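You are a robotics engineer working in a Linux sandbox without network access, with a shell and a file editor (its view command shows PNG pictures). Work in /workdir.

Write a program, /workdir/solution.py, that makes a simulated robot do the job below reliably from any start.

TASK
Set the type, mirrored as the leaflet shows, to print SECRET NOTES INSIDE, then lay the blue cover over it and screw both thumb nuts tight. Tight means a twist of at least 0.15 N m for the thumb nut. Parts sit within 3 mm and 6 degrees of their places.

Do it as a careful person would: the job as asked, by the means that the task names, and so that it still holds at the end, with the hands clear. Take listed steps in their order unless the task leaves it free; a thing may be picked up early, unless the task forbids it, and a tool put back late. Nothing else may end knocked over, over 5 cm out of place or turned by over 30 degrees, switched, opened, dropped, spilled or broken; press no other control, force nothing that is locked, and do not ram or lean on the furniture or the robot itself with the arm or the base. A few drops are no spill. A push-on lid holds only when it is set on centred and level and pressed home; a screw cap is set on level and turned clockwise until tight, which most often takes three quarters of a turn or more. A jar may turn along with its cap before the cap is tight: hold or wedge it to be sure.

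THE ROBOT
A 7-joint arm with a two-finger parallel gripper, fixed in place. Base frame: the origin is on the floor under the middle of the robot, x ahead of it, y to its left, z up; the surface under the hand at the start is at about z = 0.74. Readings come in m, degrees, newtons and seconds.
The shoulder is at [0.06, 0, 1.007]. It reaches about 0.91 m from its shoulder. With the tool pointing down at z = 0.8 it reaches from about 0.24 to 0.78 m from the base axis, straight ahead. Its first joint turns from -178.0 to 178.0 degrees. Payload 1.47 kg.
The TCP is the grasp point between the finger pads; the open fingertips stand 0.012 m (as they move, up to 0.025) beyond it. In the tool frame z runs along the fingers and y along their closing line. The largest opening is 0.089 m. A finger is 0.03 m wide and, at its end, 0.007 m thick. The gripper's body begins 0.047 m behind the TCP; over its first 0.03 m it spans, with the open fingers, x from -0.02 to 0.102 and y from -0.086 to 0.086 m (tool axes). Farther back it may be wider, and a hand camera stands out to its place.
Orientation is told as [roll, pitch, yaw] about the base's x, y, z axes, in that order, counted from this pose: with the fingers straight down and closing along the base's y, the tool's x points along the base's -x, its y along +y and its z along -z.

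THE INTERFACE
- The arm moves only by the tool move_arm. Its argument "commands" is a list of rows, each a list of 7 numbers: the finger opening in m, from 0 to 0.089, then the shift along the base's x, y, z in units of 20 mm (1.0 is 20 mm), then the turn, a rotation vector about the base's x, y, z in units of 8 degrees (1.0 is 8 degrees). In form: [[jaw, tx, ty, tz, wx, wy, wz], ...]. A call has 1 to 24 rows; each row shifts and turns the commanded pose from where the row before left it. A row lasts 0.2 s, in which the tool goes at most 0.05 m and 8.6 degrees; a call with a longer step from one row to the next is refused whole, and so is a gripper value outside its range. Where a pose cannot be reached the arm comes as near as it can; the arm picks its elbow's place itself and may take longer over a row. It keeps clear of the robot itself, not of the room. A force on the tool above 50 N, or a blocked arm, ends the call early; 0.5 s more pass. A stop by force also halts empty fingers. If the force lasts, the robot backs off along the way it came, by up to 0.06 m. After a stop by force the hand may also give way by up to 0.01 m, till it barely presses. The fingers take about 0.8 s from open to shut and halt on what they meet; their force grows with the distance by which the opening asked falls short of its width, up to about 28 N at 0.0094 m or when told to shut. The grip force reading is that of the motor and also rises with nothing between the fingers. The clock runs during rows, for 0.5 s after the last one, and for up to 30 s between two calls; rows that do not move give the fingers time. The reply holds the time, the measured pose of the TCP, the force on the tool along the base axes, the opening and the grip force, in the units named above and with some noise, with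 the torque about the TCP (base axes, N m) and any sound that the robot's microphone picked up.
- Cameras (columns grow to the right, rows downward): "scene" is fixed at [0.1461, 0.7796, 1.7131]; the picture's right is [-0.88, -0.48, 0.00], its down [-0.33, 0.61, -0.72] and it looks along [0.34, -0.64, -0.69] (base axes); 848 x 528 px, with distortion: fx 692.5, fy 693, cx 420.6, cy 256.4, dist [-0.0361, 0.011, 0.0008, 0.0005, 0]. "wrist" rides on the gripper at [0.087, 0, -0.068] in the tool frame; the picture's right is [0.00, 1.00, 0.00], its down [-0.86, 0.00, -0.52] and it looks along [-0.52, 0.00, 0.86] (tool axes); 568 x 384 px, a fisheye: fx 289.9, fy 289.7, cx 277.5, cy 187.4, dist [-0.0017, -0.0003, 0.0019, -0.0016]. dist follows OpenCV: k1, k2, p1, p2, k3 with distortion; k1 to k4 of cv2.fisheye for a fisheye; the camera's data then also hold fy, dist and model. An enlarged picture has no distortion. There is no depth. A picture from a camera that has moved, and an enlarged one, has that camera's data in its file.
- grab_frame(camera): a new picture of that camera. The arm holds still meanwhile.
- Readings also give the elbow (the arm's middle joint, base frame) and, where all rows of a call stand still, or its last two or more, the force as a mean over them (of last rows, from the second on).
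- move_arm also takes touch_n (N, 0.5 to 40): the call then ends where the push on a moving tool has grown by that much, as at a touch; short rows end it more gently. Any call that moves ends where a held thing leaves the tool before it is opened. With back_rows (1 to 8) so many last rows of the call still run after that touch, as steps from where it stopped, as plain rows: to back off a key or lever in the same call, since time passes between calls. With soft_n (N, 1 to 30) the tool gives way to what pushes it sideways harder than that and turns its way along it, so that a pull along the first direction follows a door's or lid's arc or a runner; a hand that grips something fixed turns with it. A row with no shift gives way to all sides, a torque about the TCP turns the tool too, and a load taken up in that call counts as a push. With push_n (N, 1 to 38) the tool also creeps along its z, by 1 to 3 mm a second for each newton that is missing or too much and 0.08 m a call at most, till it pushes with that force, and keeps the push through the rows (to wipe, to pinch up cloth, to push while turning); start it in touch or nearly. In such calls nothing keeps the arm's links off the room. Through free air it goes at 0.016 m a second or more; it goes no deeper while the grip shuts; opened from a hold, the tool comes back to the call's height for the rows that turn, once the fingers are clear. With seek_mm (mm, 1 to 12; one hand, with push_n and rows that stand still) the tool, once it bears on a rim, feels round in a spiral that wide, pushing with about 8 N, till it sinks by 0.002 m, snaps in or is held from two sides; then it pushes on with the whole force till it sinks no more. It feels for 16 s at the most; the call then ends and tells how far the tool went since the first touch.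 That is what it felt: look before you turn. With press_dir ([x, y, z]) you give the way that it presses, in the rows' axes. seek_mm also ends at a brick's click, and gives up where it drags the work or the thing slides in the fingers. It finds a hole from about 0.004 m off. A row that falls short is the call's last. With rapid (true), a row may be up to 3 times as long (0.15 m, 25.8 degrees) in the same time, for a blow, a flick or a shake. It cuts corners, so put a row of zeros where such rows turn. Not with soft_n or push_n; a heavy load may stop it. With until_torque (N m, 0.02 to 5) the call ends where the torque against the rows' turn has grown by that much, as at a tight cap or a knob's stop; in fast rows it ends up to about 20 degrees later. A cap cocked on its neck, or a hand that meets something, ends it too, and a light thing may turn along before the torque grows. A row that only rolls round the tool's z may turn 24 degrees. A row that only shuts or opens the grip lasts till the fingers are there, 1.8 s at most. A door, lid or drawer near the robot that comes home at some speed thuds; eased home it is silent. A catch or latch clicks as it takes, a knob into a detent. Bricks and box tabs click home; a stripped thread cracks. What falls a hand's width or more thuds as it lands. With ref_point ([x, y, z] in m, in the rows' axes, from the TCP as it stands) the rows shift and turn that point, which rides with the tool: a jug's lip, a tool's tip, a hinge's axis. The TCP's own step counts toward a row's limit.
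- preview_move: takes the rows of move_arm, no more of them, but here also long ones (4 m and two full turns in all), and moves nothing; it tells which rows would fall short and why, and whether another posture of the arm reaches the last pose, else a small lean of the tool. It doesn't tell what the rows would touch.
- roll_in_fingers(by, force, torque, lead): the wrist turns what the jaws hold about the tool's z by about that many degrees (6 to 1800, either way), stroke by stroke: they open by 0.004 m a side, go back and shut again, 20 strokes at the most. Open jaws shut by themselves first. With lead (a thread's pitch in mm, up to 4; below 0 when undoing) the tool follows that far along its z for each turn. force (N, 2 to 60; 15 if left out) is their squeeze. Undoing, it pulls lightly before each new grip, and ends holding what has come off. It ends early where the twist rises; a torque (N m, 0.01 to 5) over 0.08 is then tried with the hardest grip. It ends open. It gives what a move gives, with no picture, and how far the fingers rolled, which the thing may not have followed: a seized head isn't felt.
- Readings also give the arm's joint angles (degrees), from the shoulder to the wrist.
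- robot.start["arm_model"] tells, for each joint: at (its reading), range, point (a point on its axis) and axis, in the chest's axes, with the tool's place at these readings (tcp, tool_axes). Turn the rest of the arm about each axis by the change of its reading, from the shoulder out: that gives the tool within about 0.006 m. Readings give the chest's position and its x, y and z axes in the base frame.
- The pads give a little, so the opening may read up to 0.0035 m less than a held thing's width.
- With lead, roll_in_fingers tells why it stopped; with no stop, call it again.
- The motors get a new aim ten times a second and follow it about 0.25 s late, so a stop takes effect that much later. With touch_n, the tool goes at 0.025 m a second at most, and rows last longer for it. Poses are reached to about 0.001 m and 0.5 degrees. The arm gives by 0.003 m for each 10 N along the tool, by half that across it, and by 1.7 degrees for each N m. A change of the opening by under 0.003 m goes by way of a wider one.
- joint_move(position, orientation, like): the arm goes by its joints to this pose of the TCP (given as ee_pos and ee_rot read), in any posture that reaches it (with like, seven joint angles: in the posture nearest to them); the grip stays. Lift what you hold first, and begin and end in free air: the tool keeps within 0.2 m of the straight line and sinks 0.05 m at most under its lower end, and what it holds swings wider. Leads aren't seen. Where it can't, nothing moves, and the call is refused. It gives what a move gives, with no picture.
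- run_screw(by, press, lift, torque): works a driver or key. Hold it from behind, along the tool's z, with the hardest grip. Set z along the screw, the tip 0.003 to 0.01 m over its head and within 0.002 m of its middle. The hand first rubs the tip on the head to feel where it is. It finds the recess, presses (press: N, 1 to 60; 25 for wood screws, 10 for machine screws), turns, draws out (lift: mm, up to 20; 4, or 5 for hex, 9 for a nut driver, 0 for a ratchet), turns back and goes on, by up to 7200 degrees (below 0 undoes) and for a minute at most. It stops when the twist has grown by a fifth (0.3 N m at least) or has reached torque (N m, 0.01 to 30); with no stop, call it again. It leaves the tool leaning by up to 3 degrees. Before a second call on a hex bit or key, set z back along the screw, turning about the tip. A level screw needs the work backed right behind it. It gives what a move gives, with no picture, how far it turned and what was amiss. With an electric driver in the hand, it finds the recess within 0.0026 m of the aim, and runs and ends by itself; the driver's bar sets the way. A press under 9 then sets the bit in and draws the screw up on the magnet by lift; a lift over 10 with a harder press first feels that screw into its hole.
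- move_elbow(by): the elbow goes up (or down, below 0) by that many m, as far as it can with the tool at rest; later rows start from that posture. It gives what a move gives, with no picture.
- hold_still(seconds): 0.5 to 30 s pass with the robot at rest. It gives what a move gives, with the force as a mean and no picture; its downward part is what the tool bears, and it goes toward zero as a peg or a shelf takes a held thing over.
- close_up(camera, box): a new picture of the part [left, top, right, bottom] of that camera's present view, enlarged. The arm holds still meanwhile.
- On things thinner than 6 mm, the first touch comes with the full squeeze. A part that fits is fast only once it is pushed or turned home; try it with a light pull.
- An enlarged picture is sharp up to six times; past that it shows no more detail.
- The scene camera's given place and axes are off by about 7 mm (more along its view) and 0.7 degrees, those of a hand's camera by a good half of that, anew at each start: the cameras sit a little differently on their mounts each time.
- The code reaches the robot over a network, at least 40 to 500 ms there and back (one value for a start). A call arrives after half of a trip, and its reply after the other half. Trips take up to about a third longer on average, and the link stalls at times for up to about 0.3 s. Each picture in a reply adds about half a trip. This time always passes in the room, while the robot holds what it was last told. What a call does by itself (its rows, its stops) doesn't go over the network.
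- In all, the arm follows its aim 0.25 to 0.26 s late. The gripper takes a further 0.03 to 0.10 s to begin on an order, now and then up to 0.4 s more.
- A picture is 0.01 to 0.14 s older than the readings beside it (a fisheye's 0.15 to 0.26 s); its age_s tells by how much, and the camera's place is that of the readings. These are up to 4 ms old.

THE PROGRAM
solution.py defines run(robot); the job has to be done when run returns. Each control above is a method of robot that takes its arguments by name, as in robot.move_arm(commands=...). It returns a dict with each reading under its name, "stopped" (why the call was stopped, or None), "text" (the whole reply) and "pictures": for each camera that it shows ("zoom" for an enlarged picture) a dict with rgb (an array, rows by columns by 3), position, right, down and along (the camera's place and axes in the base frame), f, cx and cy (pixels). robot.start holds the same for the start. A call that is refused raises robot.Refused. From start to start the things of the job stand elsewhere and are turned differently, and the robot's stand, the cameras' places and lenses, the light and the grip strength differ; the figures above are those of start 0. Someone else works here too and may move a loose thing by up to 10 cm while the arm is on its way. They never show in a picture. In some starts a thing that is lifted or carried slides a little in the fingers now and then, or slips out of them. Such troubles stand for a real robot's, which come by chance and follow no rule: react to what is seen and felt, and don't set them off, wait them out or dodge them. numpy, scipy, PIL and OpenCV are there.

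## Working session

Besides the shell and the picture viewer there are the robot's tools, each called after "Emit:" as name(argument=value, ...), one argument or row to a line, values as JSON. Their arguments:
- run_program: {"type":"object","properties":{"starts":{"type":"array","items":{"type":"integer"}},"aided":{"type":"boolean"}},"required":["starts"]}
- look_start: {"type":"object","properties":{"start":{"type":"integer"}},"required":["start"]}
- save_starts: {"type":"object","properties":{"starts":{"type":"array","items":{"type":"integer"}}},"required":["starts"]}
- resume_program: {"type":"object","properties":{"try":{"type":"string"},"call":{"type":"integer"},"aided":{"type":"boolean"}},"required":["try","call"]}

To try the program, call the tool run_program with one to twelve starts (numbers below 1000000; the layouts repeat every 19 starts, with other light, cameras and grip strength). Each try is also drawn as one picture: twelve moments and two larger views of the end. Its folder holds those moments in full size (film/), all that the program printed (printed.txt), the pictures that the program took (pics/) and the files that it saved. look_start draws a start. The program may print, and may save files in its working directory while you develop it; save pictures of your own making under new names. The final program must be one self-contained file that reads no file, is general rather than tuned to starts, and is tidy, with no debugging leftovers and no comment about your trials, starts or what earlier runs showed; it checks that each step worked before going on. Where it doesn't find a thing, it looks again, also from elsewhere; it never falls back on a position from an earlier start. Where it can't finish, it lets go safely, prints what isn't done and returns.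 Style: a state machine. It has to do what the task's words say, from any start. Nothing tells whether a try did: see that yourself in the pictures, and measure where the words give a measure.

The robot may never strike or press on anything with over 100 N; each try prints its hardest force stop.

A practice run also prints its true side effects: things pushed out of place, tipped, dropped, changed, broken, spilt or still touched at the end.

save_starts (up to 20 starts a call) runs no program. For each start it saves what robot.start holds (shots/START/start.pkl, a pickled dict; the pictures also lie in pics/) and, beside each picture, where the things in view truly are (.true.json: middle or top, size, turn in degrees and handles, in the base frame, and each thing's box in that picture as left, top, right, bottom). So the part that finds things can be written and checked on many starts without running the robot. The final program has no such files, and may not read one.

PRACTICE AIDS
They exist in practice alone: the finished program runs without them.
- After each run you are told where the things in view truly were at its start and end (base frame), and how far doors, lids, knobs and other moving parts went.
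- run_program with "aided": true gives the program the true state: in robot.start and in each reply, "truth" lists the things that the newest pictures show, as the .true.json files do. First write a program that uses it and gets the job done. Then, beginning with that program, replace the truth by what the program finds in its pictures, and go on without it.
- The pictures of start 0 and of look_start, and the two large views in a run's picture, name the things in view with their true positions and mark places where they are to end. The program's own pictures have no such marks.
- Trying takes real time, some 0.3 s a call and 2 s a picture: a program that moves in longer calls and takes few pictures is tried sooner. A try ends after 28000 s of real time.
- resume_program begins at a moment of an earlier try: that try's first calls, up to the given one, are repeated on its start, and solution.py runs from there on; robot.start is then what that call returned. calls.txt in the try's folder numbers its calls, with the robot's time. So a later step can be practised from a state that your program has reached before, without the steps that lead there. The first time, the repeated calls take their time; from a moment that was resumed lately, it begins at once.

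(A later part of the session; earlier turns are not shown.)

View /workdir/dev/m.png

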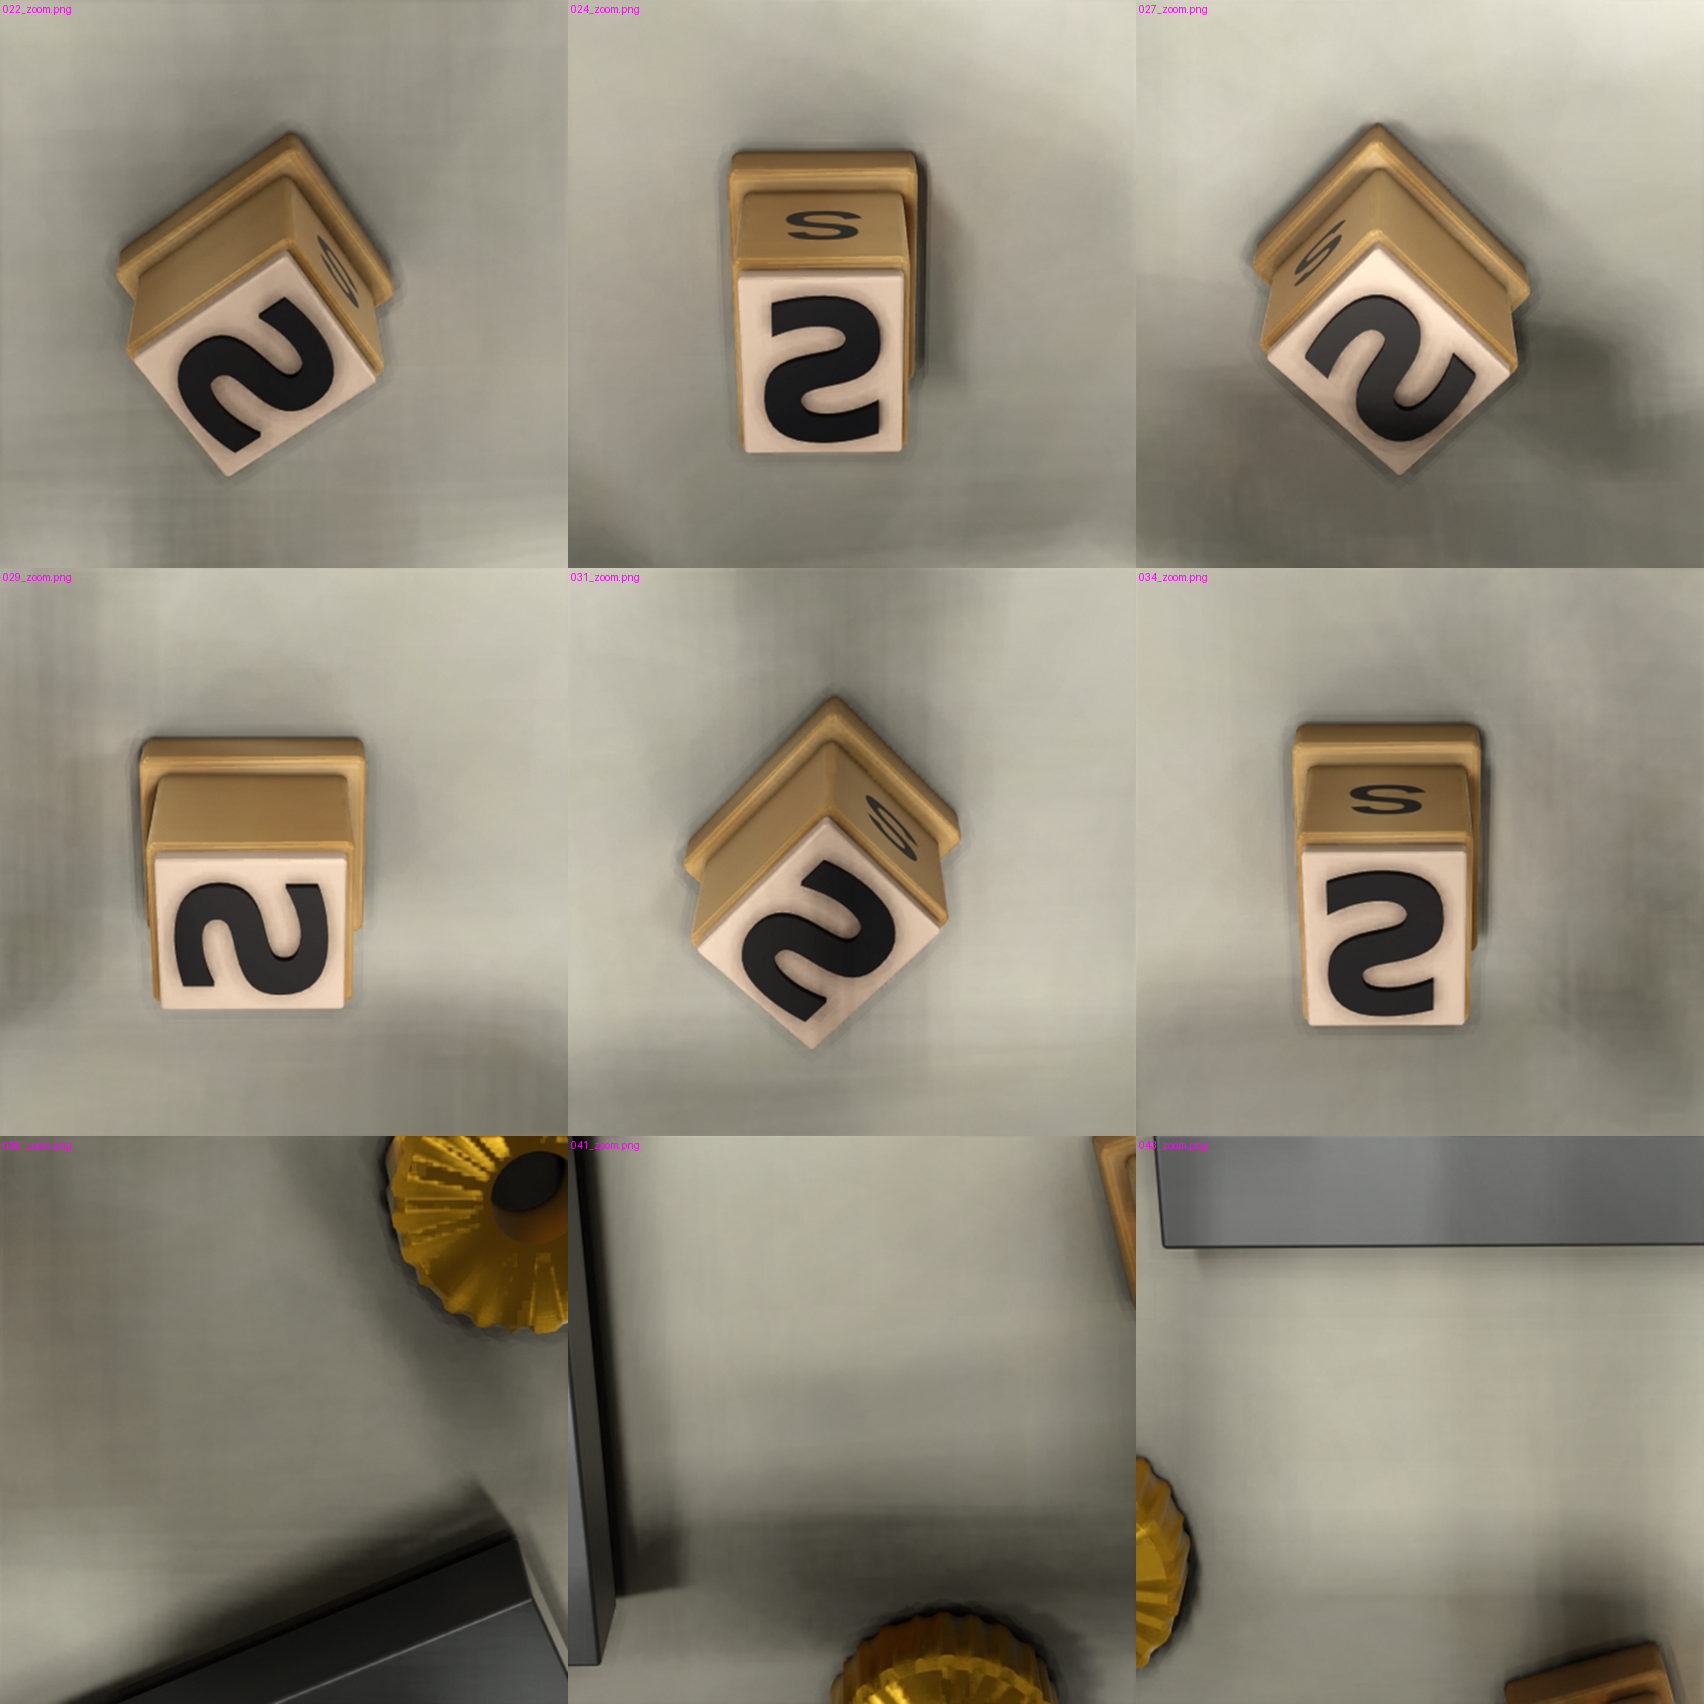

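View /workdir/dev/m2.png

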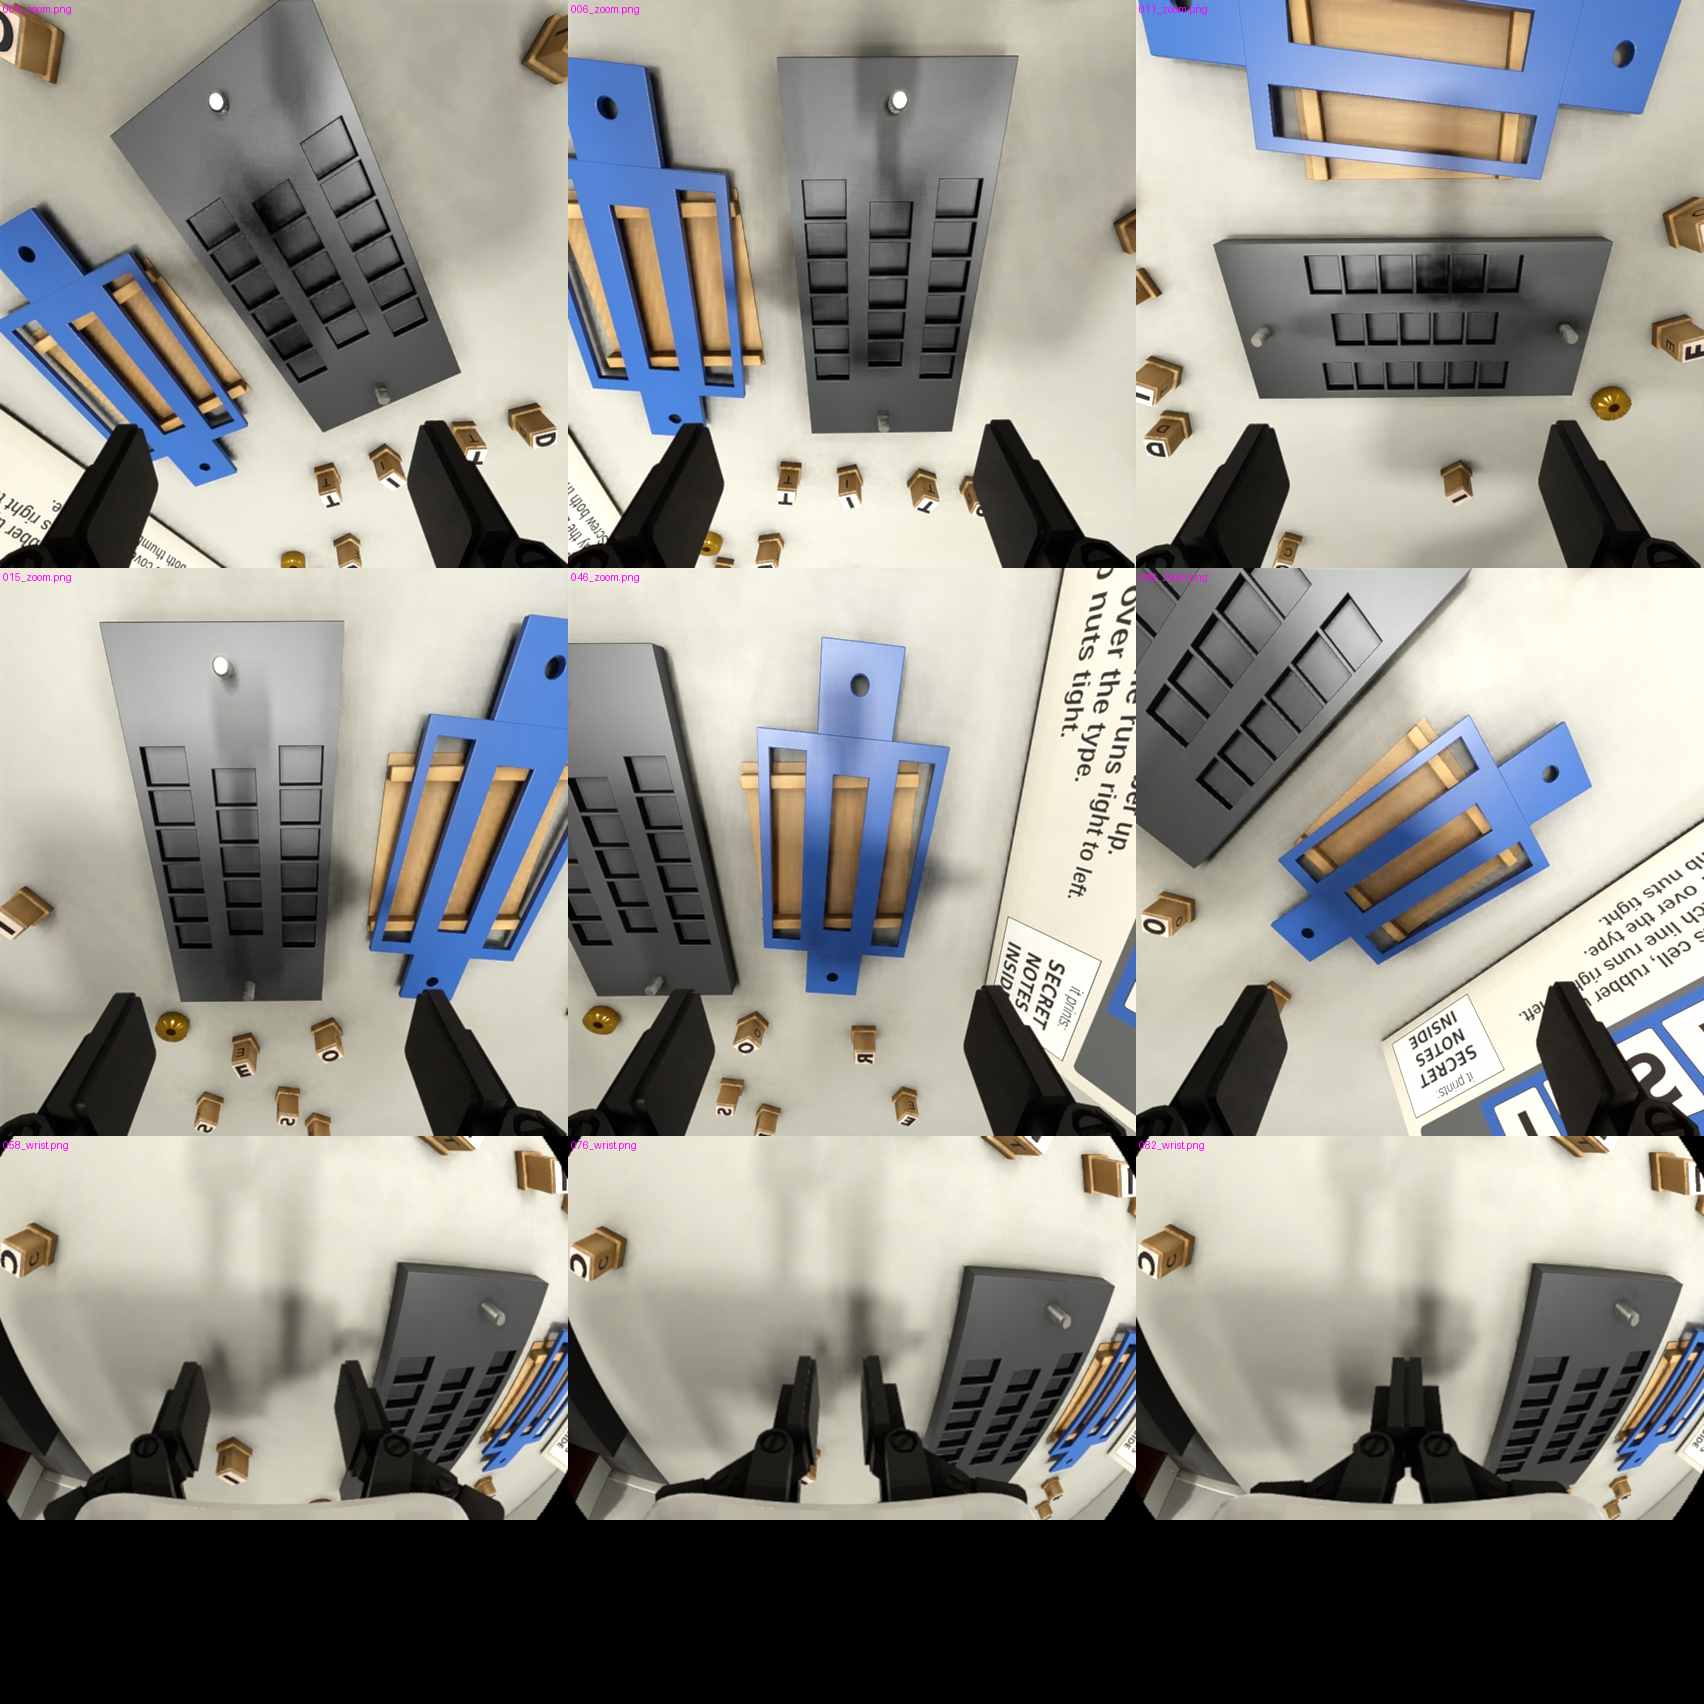

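```bash
cd /workdir; fc-list | grep -i dejavu | head; find / -iname "*DejaVu*" 2>/dev/null | head; cat > dev/vis0.py <<'EOF'
import numpy as np, json, cv2
from scipy.spatial.transform import Rotation as Rot
from scipy.optimize import least_squares
from scipy.ndimage import map_coordinates
def load(path):
    d=json.load(open(path[:-4]+'.json'))
    d={k:(np.array(v,float) if isinstance(v,list) else v) for k,v in d.items()}
    d['rgb']=cv2.imread(path)[:,:,::-1].copy()
    return d
class V:
    def __init__(s,d,fix=np.zeros(6)):
        s.d=d; s.rgb=d['rgb']; A=np.array([d['right'],d['down'],d['along']],float); u,_,vt=np.linalg.svd(A); s.A0=u@vt; s.c0=np.array(d['position'],float); s.set(fix)
        s.img=cv2.GaussianBlur(s.rgb.astype(np.float32),(0,0),0.6)
    def set(s,fix):
        s.A=Rot.from_rotvec(fix[3:6]).as_matrix()@s.A0; s.c=s.c0+s.A0.T@fix[:3]
    def proj(s,P):
        d=s.d; q=(np.asarray(P)-s.c)@s.A.T
        x=q[...,0]/q[...,2];y=q[...,1]/q[...,2]
        m=d.get('model')
        if m=='fisheye':
            r=np.hypot(q[...,0],q[...,1])+1e-12; t=np.arctan2(r,q[...,2]); k=d['dist']; td=t*(1+k[0]*t**2+k[1]*t**4+k[2]*t**6+k[3]*t**8); x=q[...,0]/r*td;y=q[...,1]/r*td
        elif m:
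            k=d['dist']; r2=x*x+y*y; g=1+k[0]*r2+k[1]*r2**2+k[4]*r2**3
            x,y=x*g+2*k[2]*x*y+k[3]*(r2+2*x*x), y*g+k[2]*(r2+2*y*y)+2*k[3]*x*y
        return np.stack([d['f']*x+d['cx'],d.get('fy',d['f'])*y+d['cy']],-1)
    def ray(s,u,v):
        d=s.d; assert not d.get('model')
        return np.array([(u-d['cx'])/d['f'],(v-d['cy'])/d['f'],1])@s.A
    def hit(s,u,v,z):
        r=s.ray(u,v); return s.c+r*(z-s.c[2])/r[2]
    def rect(s,o,ex,ey,w,h,res):
        gx,gy=np.meshgrid((np.arange(w)-(w-1)/2)*res,(np.arange(h)-(h-1)/2)*res)
        P=np.array(o)+gx[...,None]*np.array(ex)+gy[...,None]*np.array(ey)
        uv=s.proj(P).astype(np.float32)
        return cv2.remap(s.rgb,uv[...,0],uv[...,1],cv2.INTER_CUBIC)
EOF
cat > dev/t1.py <<'EOF'
import sys; sys.path.insert(0,'dev')
from vis0 import *
P='runs/004_start0/pics/'
# hand picked plate top corners (-y,-x),(-y,+x),(+y,-x),(+y,+x) and stud tops
obs={'006':{'mp':(778-568,57),'mm':(1018-568,55),'pp':(812-568,433),'pm':(951-568,431),'sm':(900-568,99.5),'sp':(882-568,429)},
'015':{'pm':(100,622-568),'pp':(344,621-568),'mm':(181,1001-568),'mp':(321,1000-568),'sp':(220,665-568),'sm':(249,997-568)},
'011':{'pp':(1214-1136,244),'mp':(1612-1136,241),'pm':(1259-1136,398),'mm':(1572-1136,394),'sp':(1258-1136,339),'sm':(1571-1136,336)},
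'004':{'mp':(111,136),'pp':(323,432),'pm':(460,373),'sm':(216,101),'sp':(383,399)}}
vs={k:V(load(P+k+'_zoom.png')) for k in obs}
def pts(x):
    cx,cy,yaw,hw,hl,zt,sy,zs=x[6:]
    L={'mp':(hw,-hl,zt),'mm':(-hw,-hl,zt),'pp':(hw,hl,zt),'pm':(-hw,hl,zt),'sm':(0,-sy,zs),'sp':(0,sy,zs)}
    R=Rot.from_rotvec([0,0,yaw]).as_matrix()
    return {k:R@np.array(v)+[cx,cy,0] for k,v in L.items()}
def f(x):
    p=pts(x);r=[]
    for k,o in obs.items():
        vs[k].set(x[:6])
        for n,uv in o.items(): r+=list(vs[k].proj(p[n])-uv)
    return np.r_[r,x[:3]/0.003,x[3:6]/0.007]
s=least_squares(f,np.r_[np.zeros(6),0.57,-0.02,0,0.06,0.12,0.752,0.1,0.772],x_scale=0.001)
print(s.x.round(4),np.std(s.fun))
ims=[]
for k in ('006','015','011'):
    ims.append(vs[k].rect([s.x[6],s.x[7],s.x[11]],[0,-1,0],[-1,0,0],1400,700,0.0002))
cv2.imwrite('dev/m.png',np.vstack(ims[:2])[:,:,::-1])
EOF
python3 dev/t1.py
```

```text
[ 2.100e-03 -2.000e-04 -1.000e-04 -5.300e-03 -7.000e-03 -3.900e-03
  5.708e-01 -2.040e-02  5.200e-03  5.300e-02  1.104e-01  7.574e-01
  9.380e-02  7.707e-01] 0.6831497545316713bash: fc-list: command not found
```

View /workdir/dev/m.png

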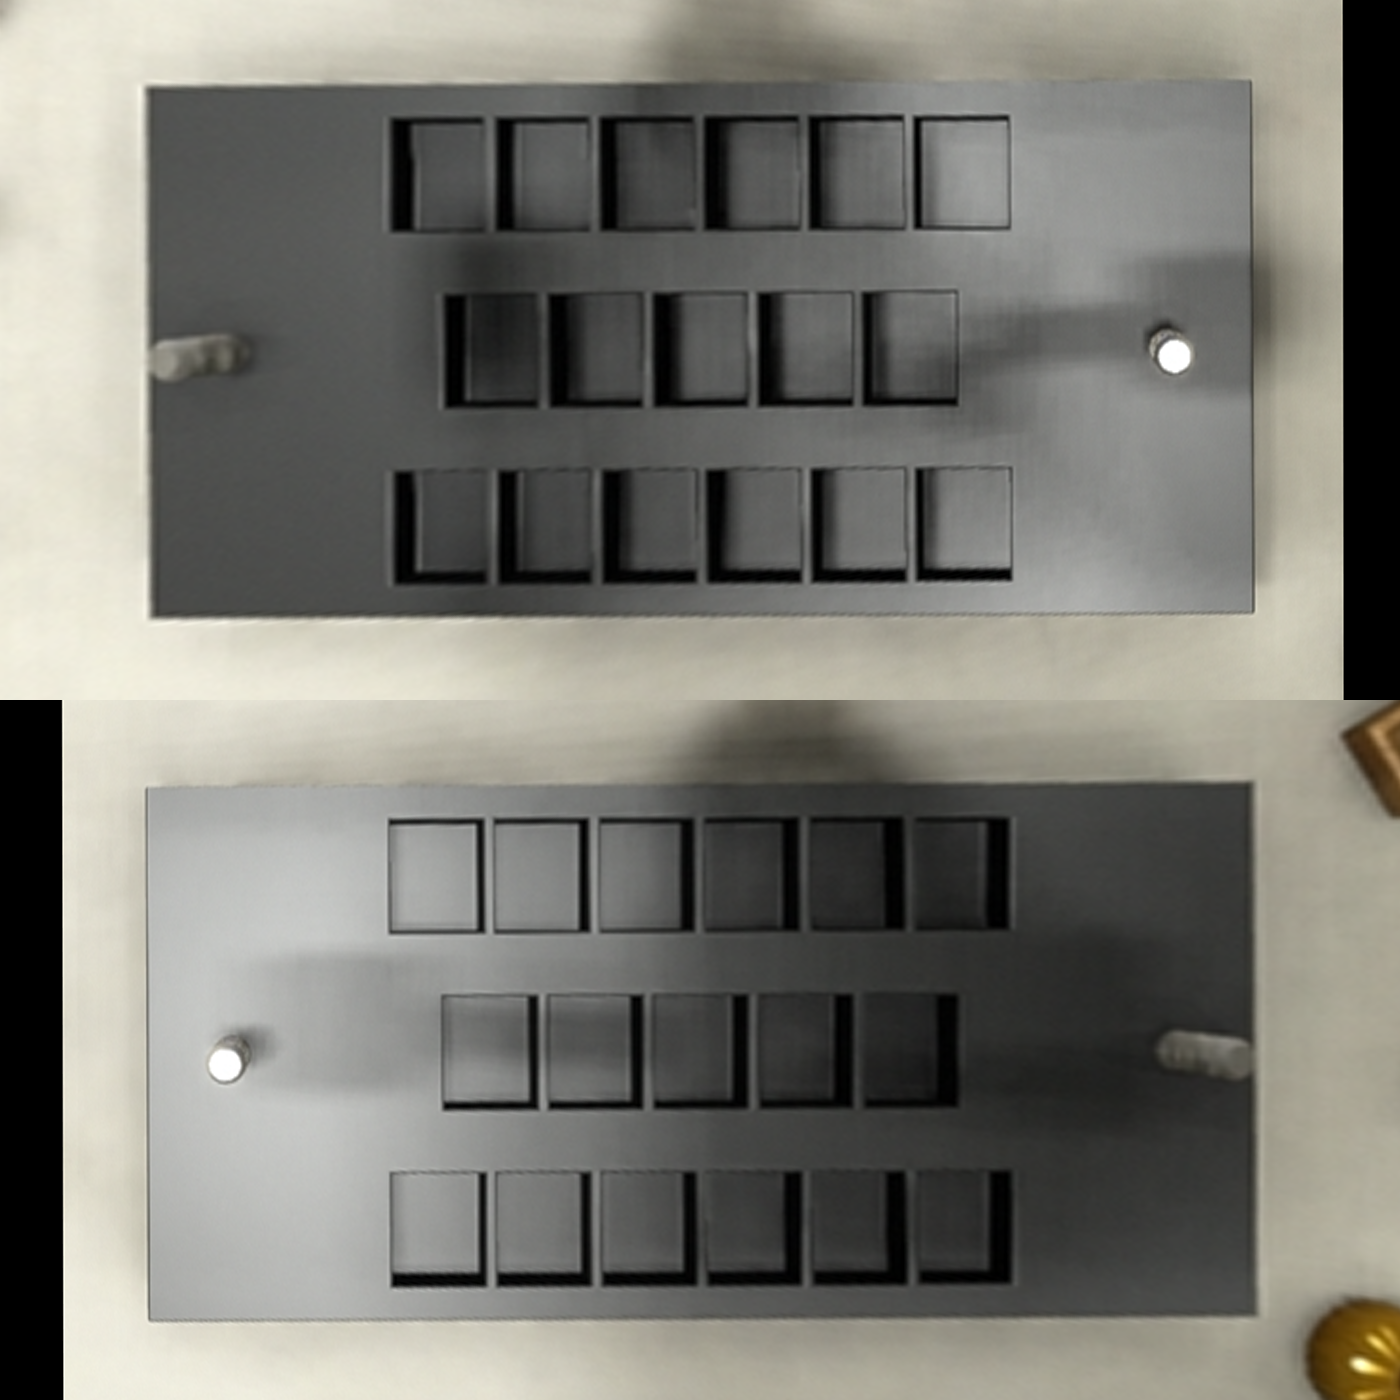

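```bash
cd /workdir; cat >> dev/vis0.py <<'EOF'
def measure(v,P,T,O,reach,chan,sign):
    """sign>0: chan rises along O"""
    uv=v.proj(P); t=v.proj(P+T*1e-4)-uv; t/=np.linalg.norm(t,axis=1,keepdims=True)
    n=np.c_[-t[:,1],t[:,0]]; o=v.proj(P+O*1e-4)-uv; n*=np.sign((n*o).sum(1))[:,None]
    s=np.arange(-reach,reach+0.01,0.25)
    prof=0
    for k in (-1.5,0,1.5):
        q=uv[:,None]+s[None,:,None]*n[:,None]+k*t[:,None]
        prof=prof+map_coordinates(chan,[q[...,1],q[...,0]],order=1,cval=np.nan)/3
    g=np.gradient(prof,axis=1)*4
    from scipy.ndimage import gaussian_filter1d
    g=gaussian_filter1d(g,2,axis=1)
    g=g*np.reshape(sign,(-1,1)) if np.any(sign) else np.abs(g)
    ok=np.isfinite(g).all(1); g=np.nan_to_num(g)
    i=g.argmax(1).clip(1,len(s)-2); r=np.arange(len(P))
    a,b,c=g[r,i-1],g[r,i],g[r,i+1]
    off=s[i]+0.25*np.clip(0.5*(a-c)/(a-2*b+c-1e-9),-1,1)
    ok&=(i>1)&(i<len(s)-2)
    return uv+off[:,None]*n,n,b*ok
EOF
cat > dev/t2.py <<'EOF'
import sys; sys.path.insert(0,'dev')
from vis0 import *
files=['runs/004_start0/pics/%03d_zoom.png'%i for i in (4,6,8,11,13,15,18,46,48)]+['runs/003_start0/pics/%03d_zoom.png'%i for i in (7,10,11,15)]+['runs/004_start0/pics/%03d_wrist.png'%i for i in (58,)]+['runs/003_start0/pics/%03d_wrist.png'%i for i in (5,9,13)]
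vs=[V(load(f)) for f in files]
names='cx cy yaw zt hw hl px py cw cl depth zb'.split()
def model(x):
    cx,cy,yaw,zt,hw,hl,px,py,cw,cl,dep,zb=x[6:]
    P=[];T=[];O=[];K=[]
    def rect(c,a,b,z,kind,n):
        for (o,t,ha,hb) in (((1,0),(0,1),a,b),((-1,0),(0,1),a,b),((0,1),(1,0),b,a),((0,-1),(1,0),b,a)):
            for s in np.linspace(-0.7,0.7,n) if n<10 else np.linspace(-0.95,0.95,n):
                P.append([c[0]+o[0]*ha+t[0]*hb*s,c[1]+o[1]*ha+t[1]*hb*s,z]);T.append([*t,0]);O.append([*o,0]);K.append(kind)
    rect((0,0),hw,hl,zt,0,30); rect((0,0),hw,hl,zb,3,30)
    for r,n in ((-1,6),(0,5),(1,6)):
        for i in range(n):
            rect((r*px,(i-(n-1)/2)*py),cw/2,cl/2,zt,1,4)
            rect((r*px,(i-(n-1)/2)*py),cw/2,cl/2,zt-dep,2,4)
    R=Rot.from_rotvec([0,0,yaw]).as_matrix()
    return np.array(P)@R.T+[cx,cy,0],np.array(T)@R.T,np.array(O)@R.T,np.array(K)
x=np.r_[2.1e-3,-2e-4,-1e-4,-5.3e-3,-7e-3,-3.9e-3,0.5708,-0.0204,0.0052,0.7574,0.053,0.1104,0.035,0.021,0.023,0.019,0.006,0.742]
for it,reach in enumerate((6,5,4,3,3,2,2)):
    P,T,O,K=model(x); M=[]
    for vi,v in enumerate(vs):
        v.set(x[:6]); d=v.c-P; dist=np.linalg.norm(d,axis=1); facing=(d*O).sum(1)/dist; sc=v.d['f']/dist
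        wall=np.abs(facing)*0.006*sc
        use=((K==0)&(facing<0))|((K==1)&(facing<0)&(wall>2.5))|((K==2)&(facing<0)&(wall>2.5)&(it>1))|((K==0)&(facing>0)&(wall>2)&(it>2))|((K==3)&(facing>0)&(wall>2)&(it>2))
        if it<2 and v.d['f']>1000: use[:]=False
        sign=np.where((K==2)|((K==0)&(facing>0)),-1,1)
        idx=np.where(use)[0]
        uv,n,g=measure(v,P[idx],T[idx],O[idx],reach*(2 if v.d['f']>1000 else 1),np.sqrt(v.img.mean(2)+5)*20,sign[idx])
        ok=g>5; M.append((idx[ok],uv[ok],n[ok]))
    def f(x,split=False):
        P=model(x)[0]; r=[]
        for v,(i,uv,n) in zip(vs,M):
            v.set(x[:6]); r.append(((v.proj(P[i])-uv)*n).sum(1))
        return r if split else np.concatenate(r)
    s=least_squares(f,x,x_scale=0.001,loss='cauchy',f_scale=0.4); x=s.x
    print((x[:3]*1000).round(2),np.degrees(x[3:6]).round(3),dict(zip(names,(x[6:]*1000).round(2).tolist())),np.median(np.abs(s.fun)).round(3))
for fn,r,(i,_,_) in zip(files,f(x,True),M): print(fn,len(r),np.median(np.abs(r)).round(2),[np.median(r[K[i]==k]).round(2).item() if (K[i]==k).any() else None for k in range(4)])
np.save('dev/fix0.npy',x)
EOF
python3 dev/t2.py
```

```text
[  1.92   8.95 -21.46] [-0.299 -0.424 -0.629] {'cx': 569.7, 'cy': -20.24, 'yaw': -0.35, 'zt': 771.57, 'hw': 55.95, 'hl': 115.59, 'px': 36.79, 'py': 21.89, 'cw': 23.71, 'cl': 19.57, 'depth': 6.0, 'zb': 742.0} 0.186
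[  2.11   7.48 -19.8 ] [-0.268 -0.38  -0.618] {'cx': 569.68, 'cy': -20.24, 'yaw': -0.34, 'zt': 768.81, 'hw': 56.11, 'hl': 115.97, 'px': 36.93, 'py': 21.98, 'cw': 23.77, 'cl': 19.5, 'depth': 6.0, 'zb': 742.0} 0.185
[  2.19   1.88 -10.33] [-0.309 -0.359 -0.605] {'cx': 569.66, 'cy': -20.28, 'yaw': -0.1, 'zt': 757.66, 'hw': 56.13, 'hl': 116.02, 'px': 37.03, 'py': 22.0, 'cw': 23.67, 'cl': 19.48, 'depth': 6.87, 'zb': 742.0} 0.208
[ 2.16  1.01 -9.29] [-0.261 -0.365 -0.611] {'cx': 569.67, 'cy': -20.28, 'yaw': -0.33, 'zt': 756.51, 'hw': 56.03, 'hl': 115.98, 'px': 37.02, 'py': 22.01, 'cw': 23.56, 'cl': 19.37, 'depth': 6.88, 'zb': 743.21} 0.215
[ 2.17  1.14 -9.53] [-0.258 -0.362 -0.613] {'cx': 569.68, 'cy': -20.28, 'yaw': -0.29, 'zt': 756.78, 'hw': 56.01, 'hl': 115.99, 'px': 37.02, 'py': 22.01, 'cw': 23.56, 'cl': 19.36, 'depth': 6.88, 'zb': 743.57} 0.216
[ 2.19  1.28 -9.68] [-0.27  -0.358 -0.609] {'cx': 569.67, 'cy': -20.28, 'yaw': -0.27, 'zt': 756.93, 'hw': 56.03, 'hl': 116.0, 'px': 37.03, 'py': 22.01, 'cw': 23.55, 'cl': 19.38, 'depth': 6.87, 'zb': 743.81} 0.212
[ 2.19  1.39 -9.85] [-0.272 -0.358 -0.609] {'cx': 569.67, 'cy': -20.28, 'yaw': -0.25, 'zt': 757.13, 'hw': 56.03, 'hl': 116.0, 'px': 37.03, 'py': 22.01, 'cw': 23.56, 'cl': 19.38, 'depth': 6.87, 'zb': 744.03} 0.211
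runs/004_start0/pics/004_zoom.png 224 0.21 [0.16, 0.16, 0.06, None]
runs/004_start0/pics/006_zoom.png 233 0.25 [0.18, 0.14, 0.24, None]
runs/004_start0/pics/008_zoom.png 244 0.2 [0.08, 0.17, -0.08, None]
runs/004_start0/pics/011_zoom.png 252 0.13 [0.1, 0.11, -0.04, None]
runs/004_start0/pics/013_zoom.png 245 0.23 [-0.22, -0.1, -0.03, None]
runs/004_start0/pics/015_zoom.png 251 0.24 [-0.13, -0.27, -0.22, None]
runs/004_start0/pics/018_zoom.png 227 0.13 [-0.12, 0.09, 0.03, None]
runs/004_start0/pics/046_zoom.png 240 0.19 [0.03, 0.2, 0.36, -0.69]
runs/004_start0/pics/048_zoom.png 82 0.21 [-0.01, -0.35, 0.07, None]
runs/003_start0/pics/007_zoom.png 230 0.2 [-0.11, -0.28, -0.24, None]
runs/003_start0/pics/010_zoom.png 275 0.35 [-0.39, -0.3, 0.32, 0.05]
runs/003_start0/pics/011_zoom.png 41 2.32 [None, -2.1, 2.33, None]
runs/003_start0/pics/015_zoom.png 114 0.16 [0.02, -0.04, 0.62, None]
runs/004_start0/pics/058_wrist.png 291 0.19 [-0.17, 0.16, -0.18, -0.08]
runs/003_start0/pics/005_wrist.png 138 0.55 [0.53, 0.78, 0.42, None]
runs/003_start0/pics/009_wrist.png 273 0.23 [0.05, 0.22, -0.39, 0.45]
runs/003_start0/pics/013_wrist.png 98 0.2 [0.22, 0.15, -0.1, None]
```

```bash
cd /workdir; cat > dev/t3.py <<'EOF'
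import sys; sys.path.insert(0,'dev')
from vis0 import *
x=np.load('dev/fix0.npy'); fix=x[:6].copy()
# gauge: shift along tool z (camera frame (0,.5172,.8558)) so that the table is at .740
fix[:3]+=0.0040*np.array([0,0.5172,0.8558]); print(fix); np.save('dev/fix0g.npy',fix)
vs=[V(load('runs/004_start0/pics/%03d_zoom.png'%i),fix) for i in (22,24,27,29,31,34)]
yaw=np.radians(-25); ex=np.array([np.cos(yaw),np.sin(yaw),0]); ey=np.array([-ex[1],ex[0],0])
rows=[]
for z in (0.7705,0.7715,0.746):
    rows.append(np.hstack([v.rect([0.596,0.338,z],ex,-ey,280,300,0.0001) for v in vs]))
im=np.vstack(rows).copy()
for i in range(6):
    cv2.line(im,(140+280*i,0),(140+280*i,900),(255,0,0),1)
for j in range(3): cv2.line(im,(0,150+300*j),(1680,150+300*j),(255,0,0),1)
# side views
a=vs[1].rect(np.array([0.596,0.338,0.756])+ey*0.0098,-ex,[0,0,-1],560,800,0.00005)
b=vs[3].rect(np.array([0.596,0.338,0.756])+ex*0.008,ey,[0,0,-1],560,800,0.00005)
c=vs[3].rect(np.array([0.596,0.338,0.756])+ex*0.0095,ey,[0,0,-1],560,800,0.00005)
cv2.imwrite('dev/m.png',np.vstack([im,np.hstack([a,b,c])])[:,:,::-1])
vs=[V(load('runs/004_start0/pics/%03d_zoom.png'%i),fix) for i in (46,48)]
yaw=np.radians(-96); ex=np.array([np.cos(yaw),np.sin(yaw),0]); ey=np.array([-ex[1],ex[0],0])
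cv2.imwrite('dev/m2.png',np.vstack([v.rect([0.719,-0.02,0.7565],ex,-ey,1400,700,0.0002) for v in vs])[:,:,::-1])
EOF
python3 dev/t3.py; grep -o "slotted cover[^)]*)" runs/00[34]_start0/printed.txt | head -3
```

```text
[ 0.00218961  0.00345883 -0.00642205 -0.00474387 -0.00624686 -0.01062214]
```

View /workdir/dev/m.png

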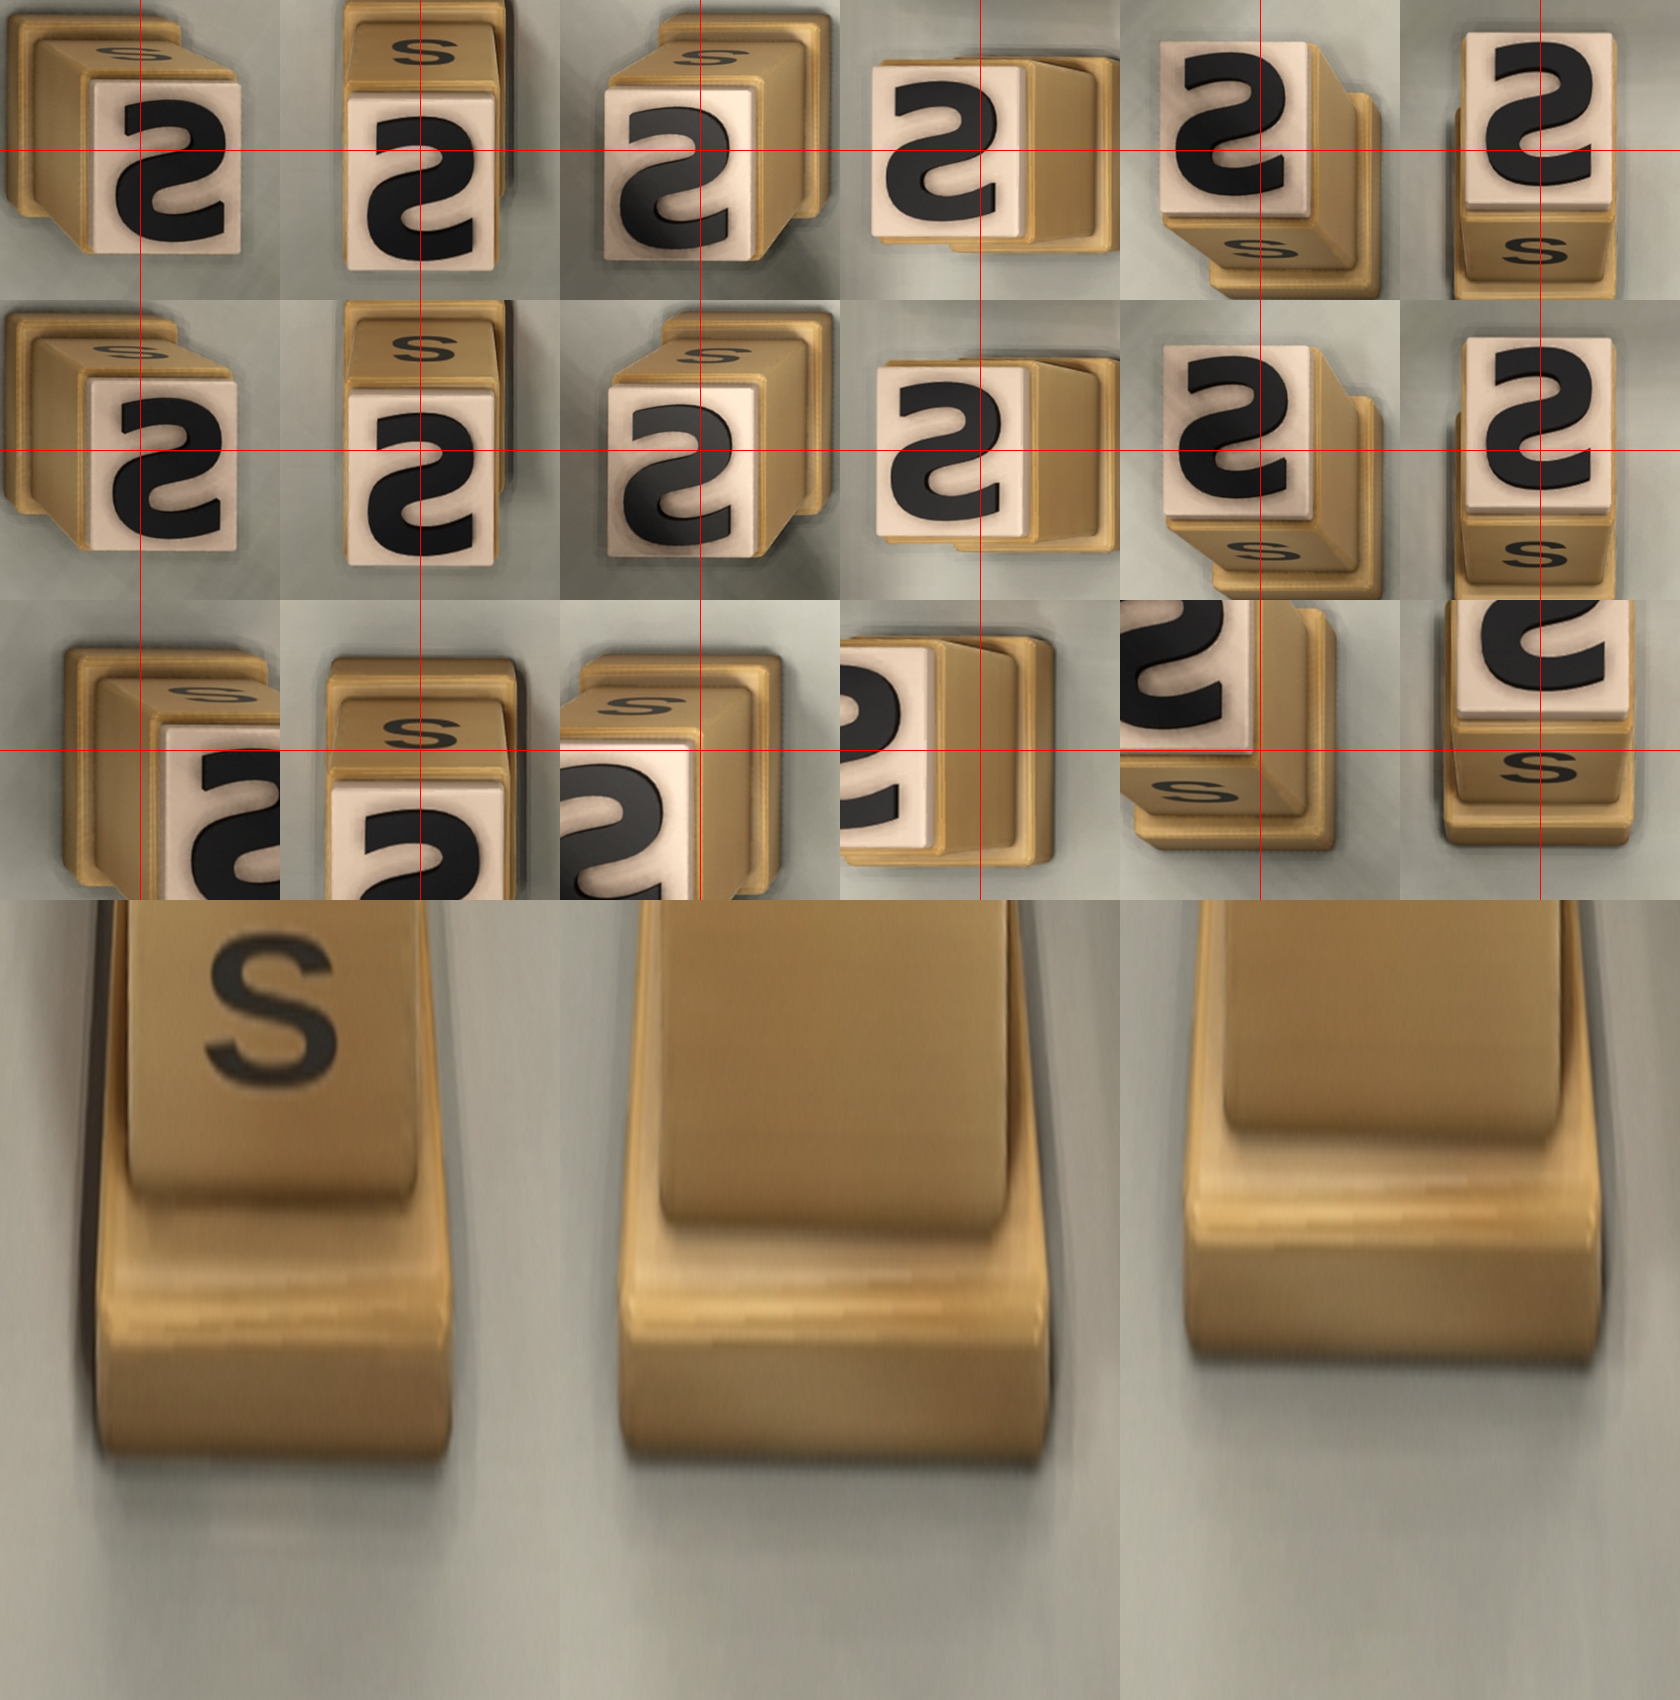

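View /workdir/dev/m2.png

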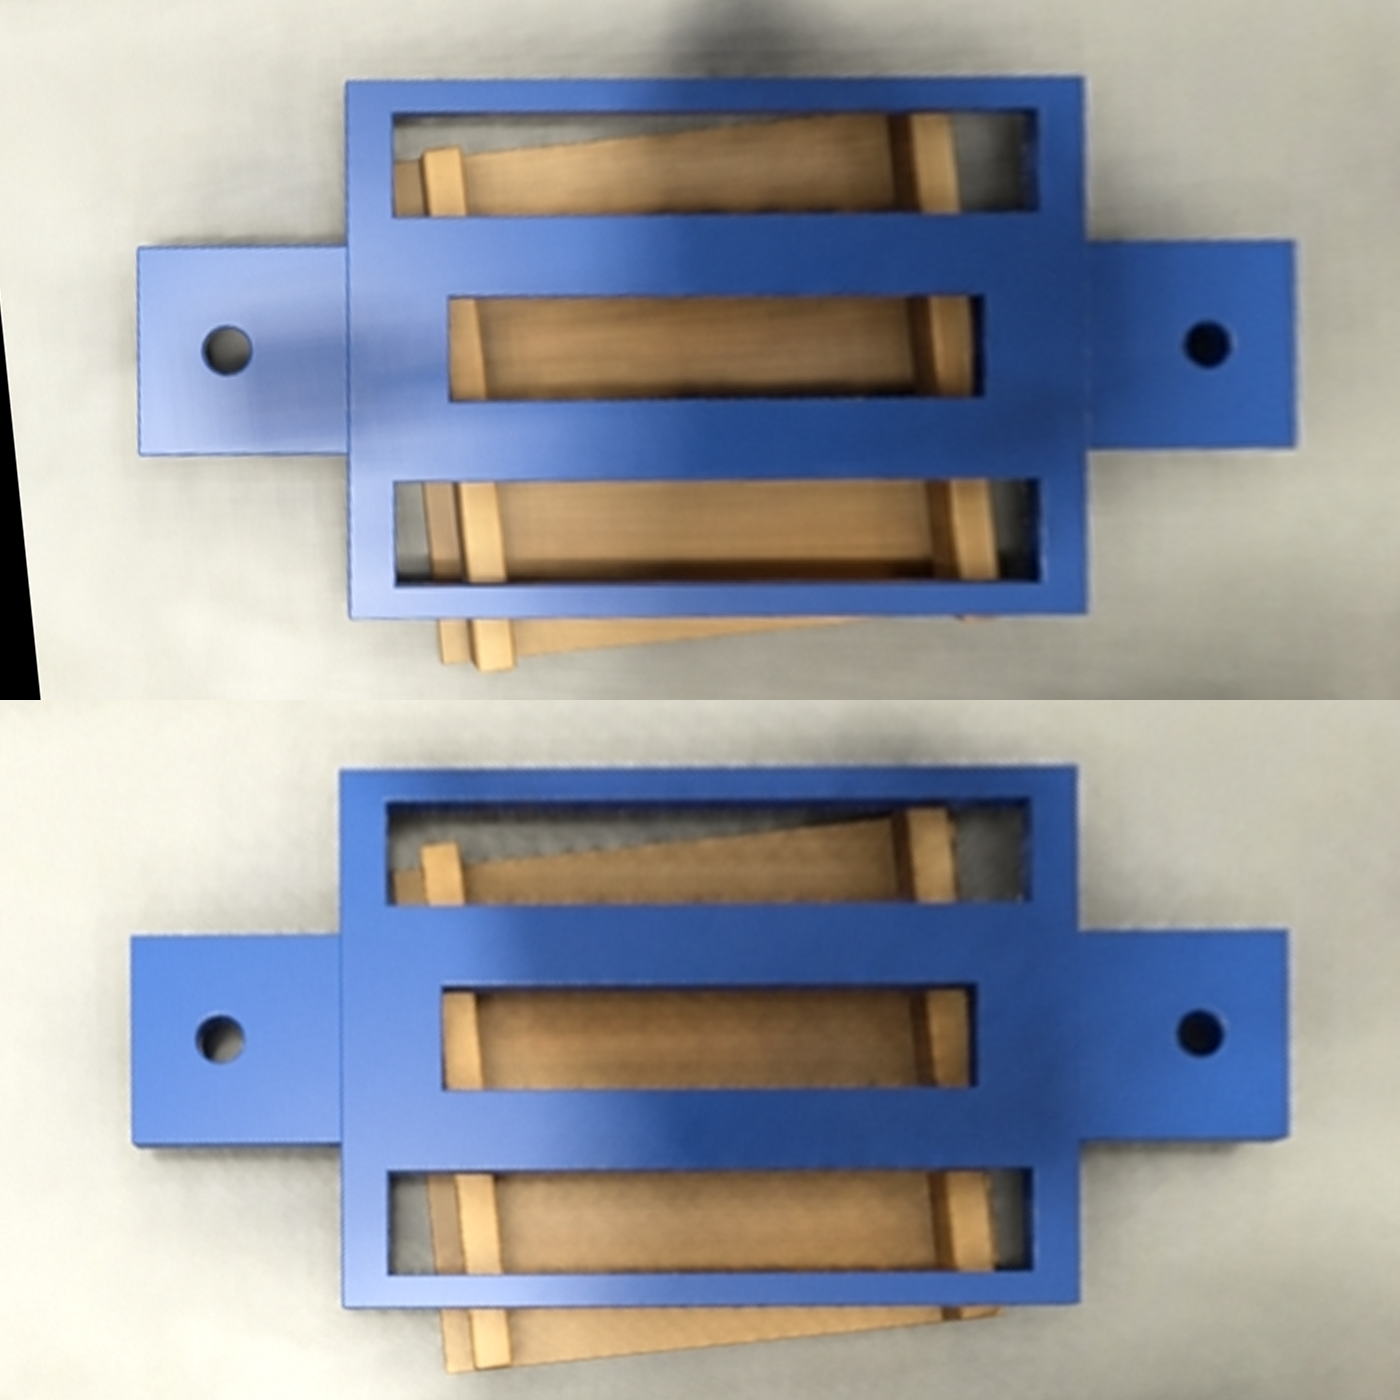

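```bash
cd /workdir; sed -i 's/np.array(\[0,0.5172,0.8558\])/np.array([0,-0.5172,0.8558])/' dev/t3.py; python3 dev/t3.py; cat > dev/t4.py <<'EOF'
import sys; sys.path.insert(0,'dev')
from vis0 import *
fix=np.load('dev/fix0g.npy')
vs=[V(load('runs/004_start0/pics/%03d_zoom.png'%i),fix) for i in (22,24,27,29,31,34)]
# hand-read features of the square-on views (024: index 1, 029: index 3, 034: index 5), montage coords
def f(x):
    cx,cy,yaw,a,b,z=x[:6]; R=Rot.from_rotvec([0,0,yaw]).as_matrix(); r=[]
    C={k:R@np.array([sx*a/2,sy*b/2,0])+[cx,cy,z] for k,(sx,sy) in enumerate(((1,1),(1,-1),(-1,-1),(-1,1)))}
    for v,pts in zip(vs,obs):
        uv=v.proj(np.array(list(C.values())))
        for p in pts:
            d=uv-p; r+=list(d[np.linalg.norm(d,axis=1).argmin()])
    return r
obs=[[(286,253),(377,380),(228,477),(134,359)],
[(738-568,271),(904-568,269),(902-568,450),(744-568,452)],
[(1378-1136,247),(1511-1136,372),(1398-1136,476),(1266-1136,356)],
[(154,853-568),(346,853-568),(344,1008-568),(161,1008-568)],
[(826-568,822-568),(940-568,930-568),(811-568,1050-568),(697-568,948-568)],
[(1302-1136,851-568),(1467-1136,851-568),(1465-1136,1024-568),(1309-1136,1025-568)]]
s=least_squares(f,[0.596,0.338,np.radians(-25),0.015,0.018,0.771],x_scale=0.001); print((s.x*1000).round(2),np.degrees(s.x[2]),np.std(s.fun))
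EOF
python3 dev/t4.py
```

```text
[ 0.00218961 -0.00067877 -0.00642205 -0.00474387 -0.00624686 -0.01062214]
[ 595.96  337.98 -441.29   14.81   17.2   767.63] -25.28430048377808 1.8482416906270214
```

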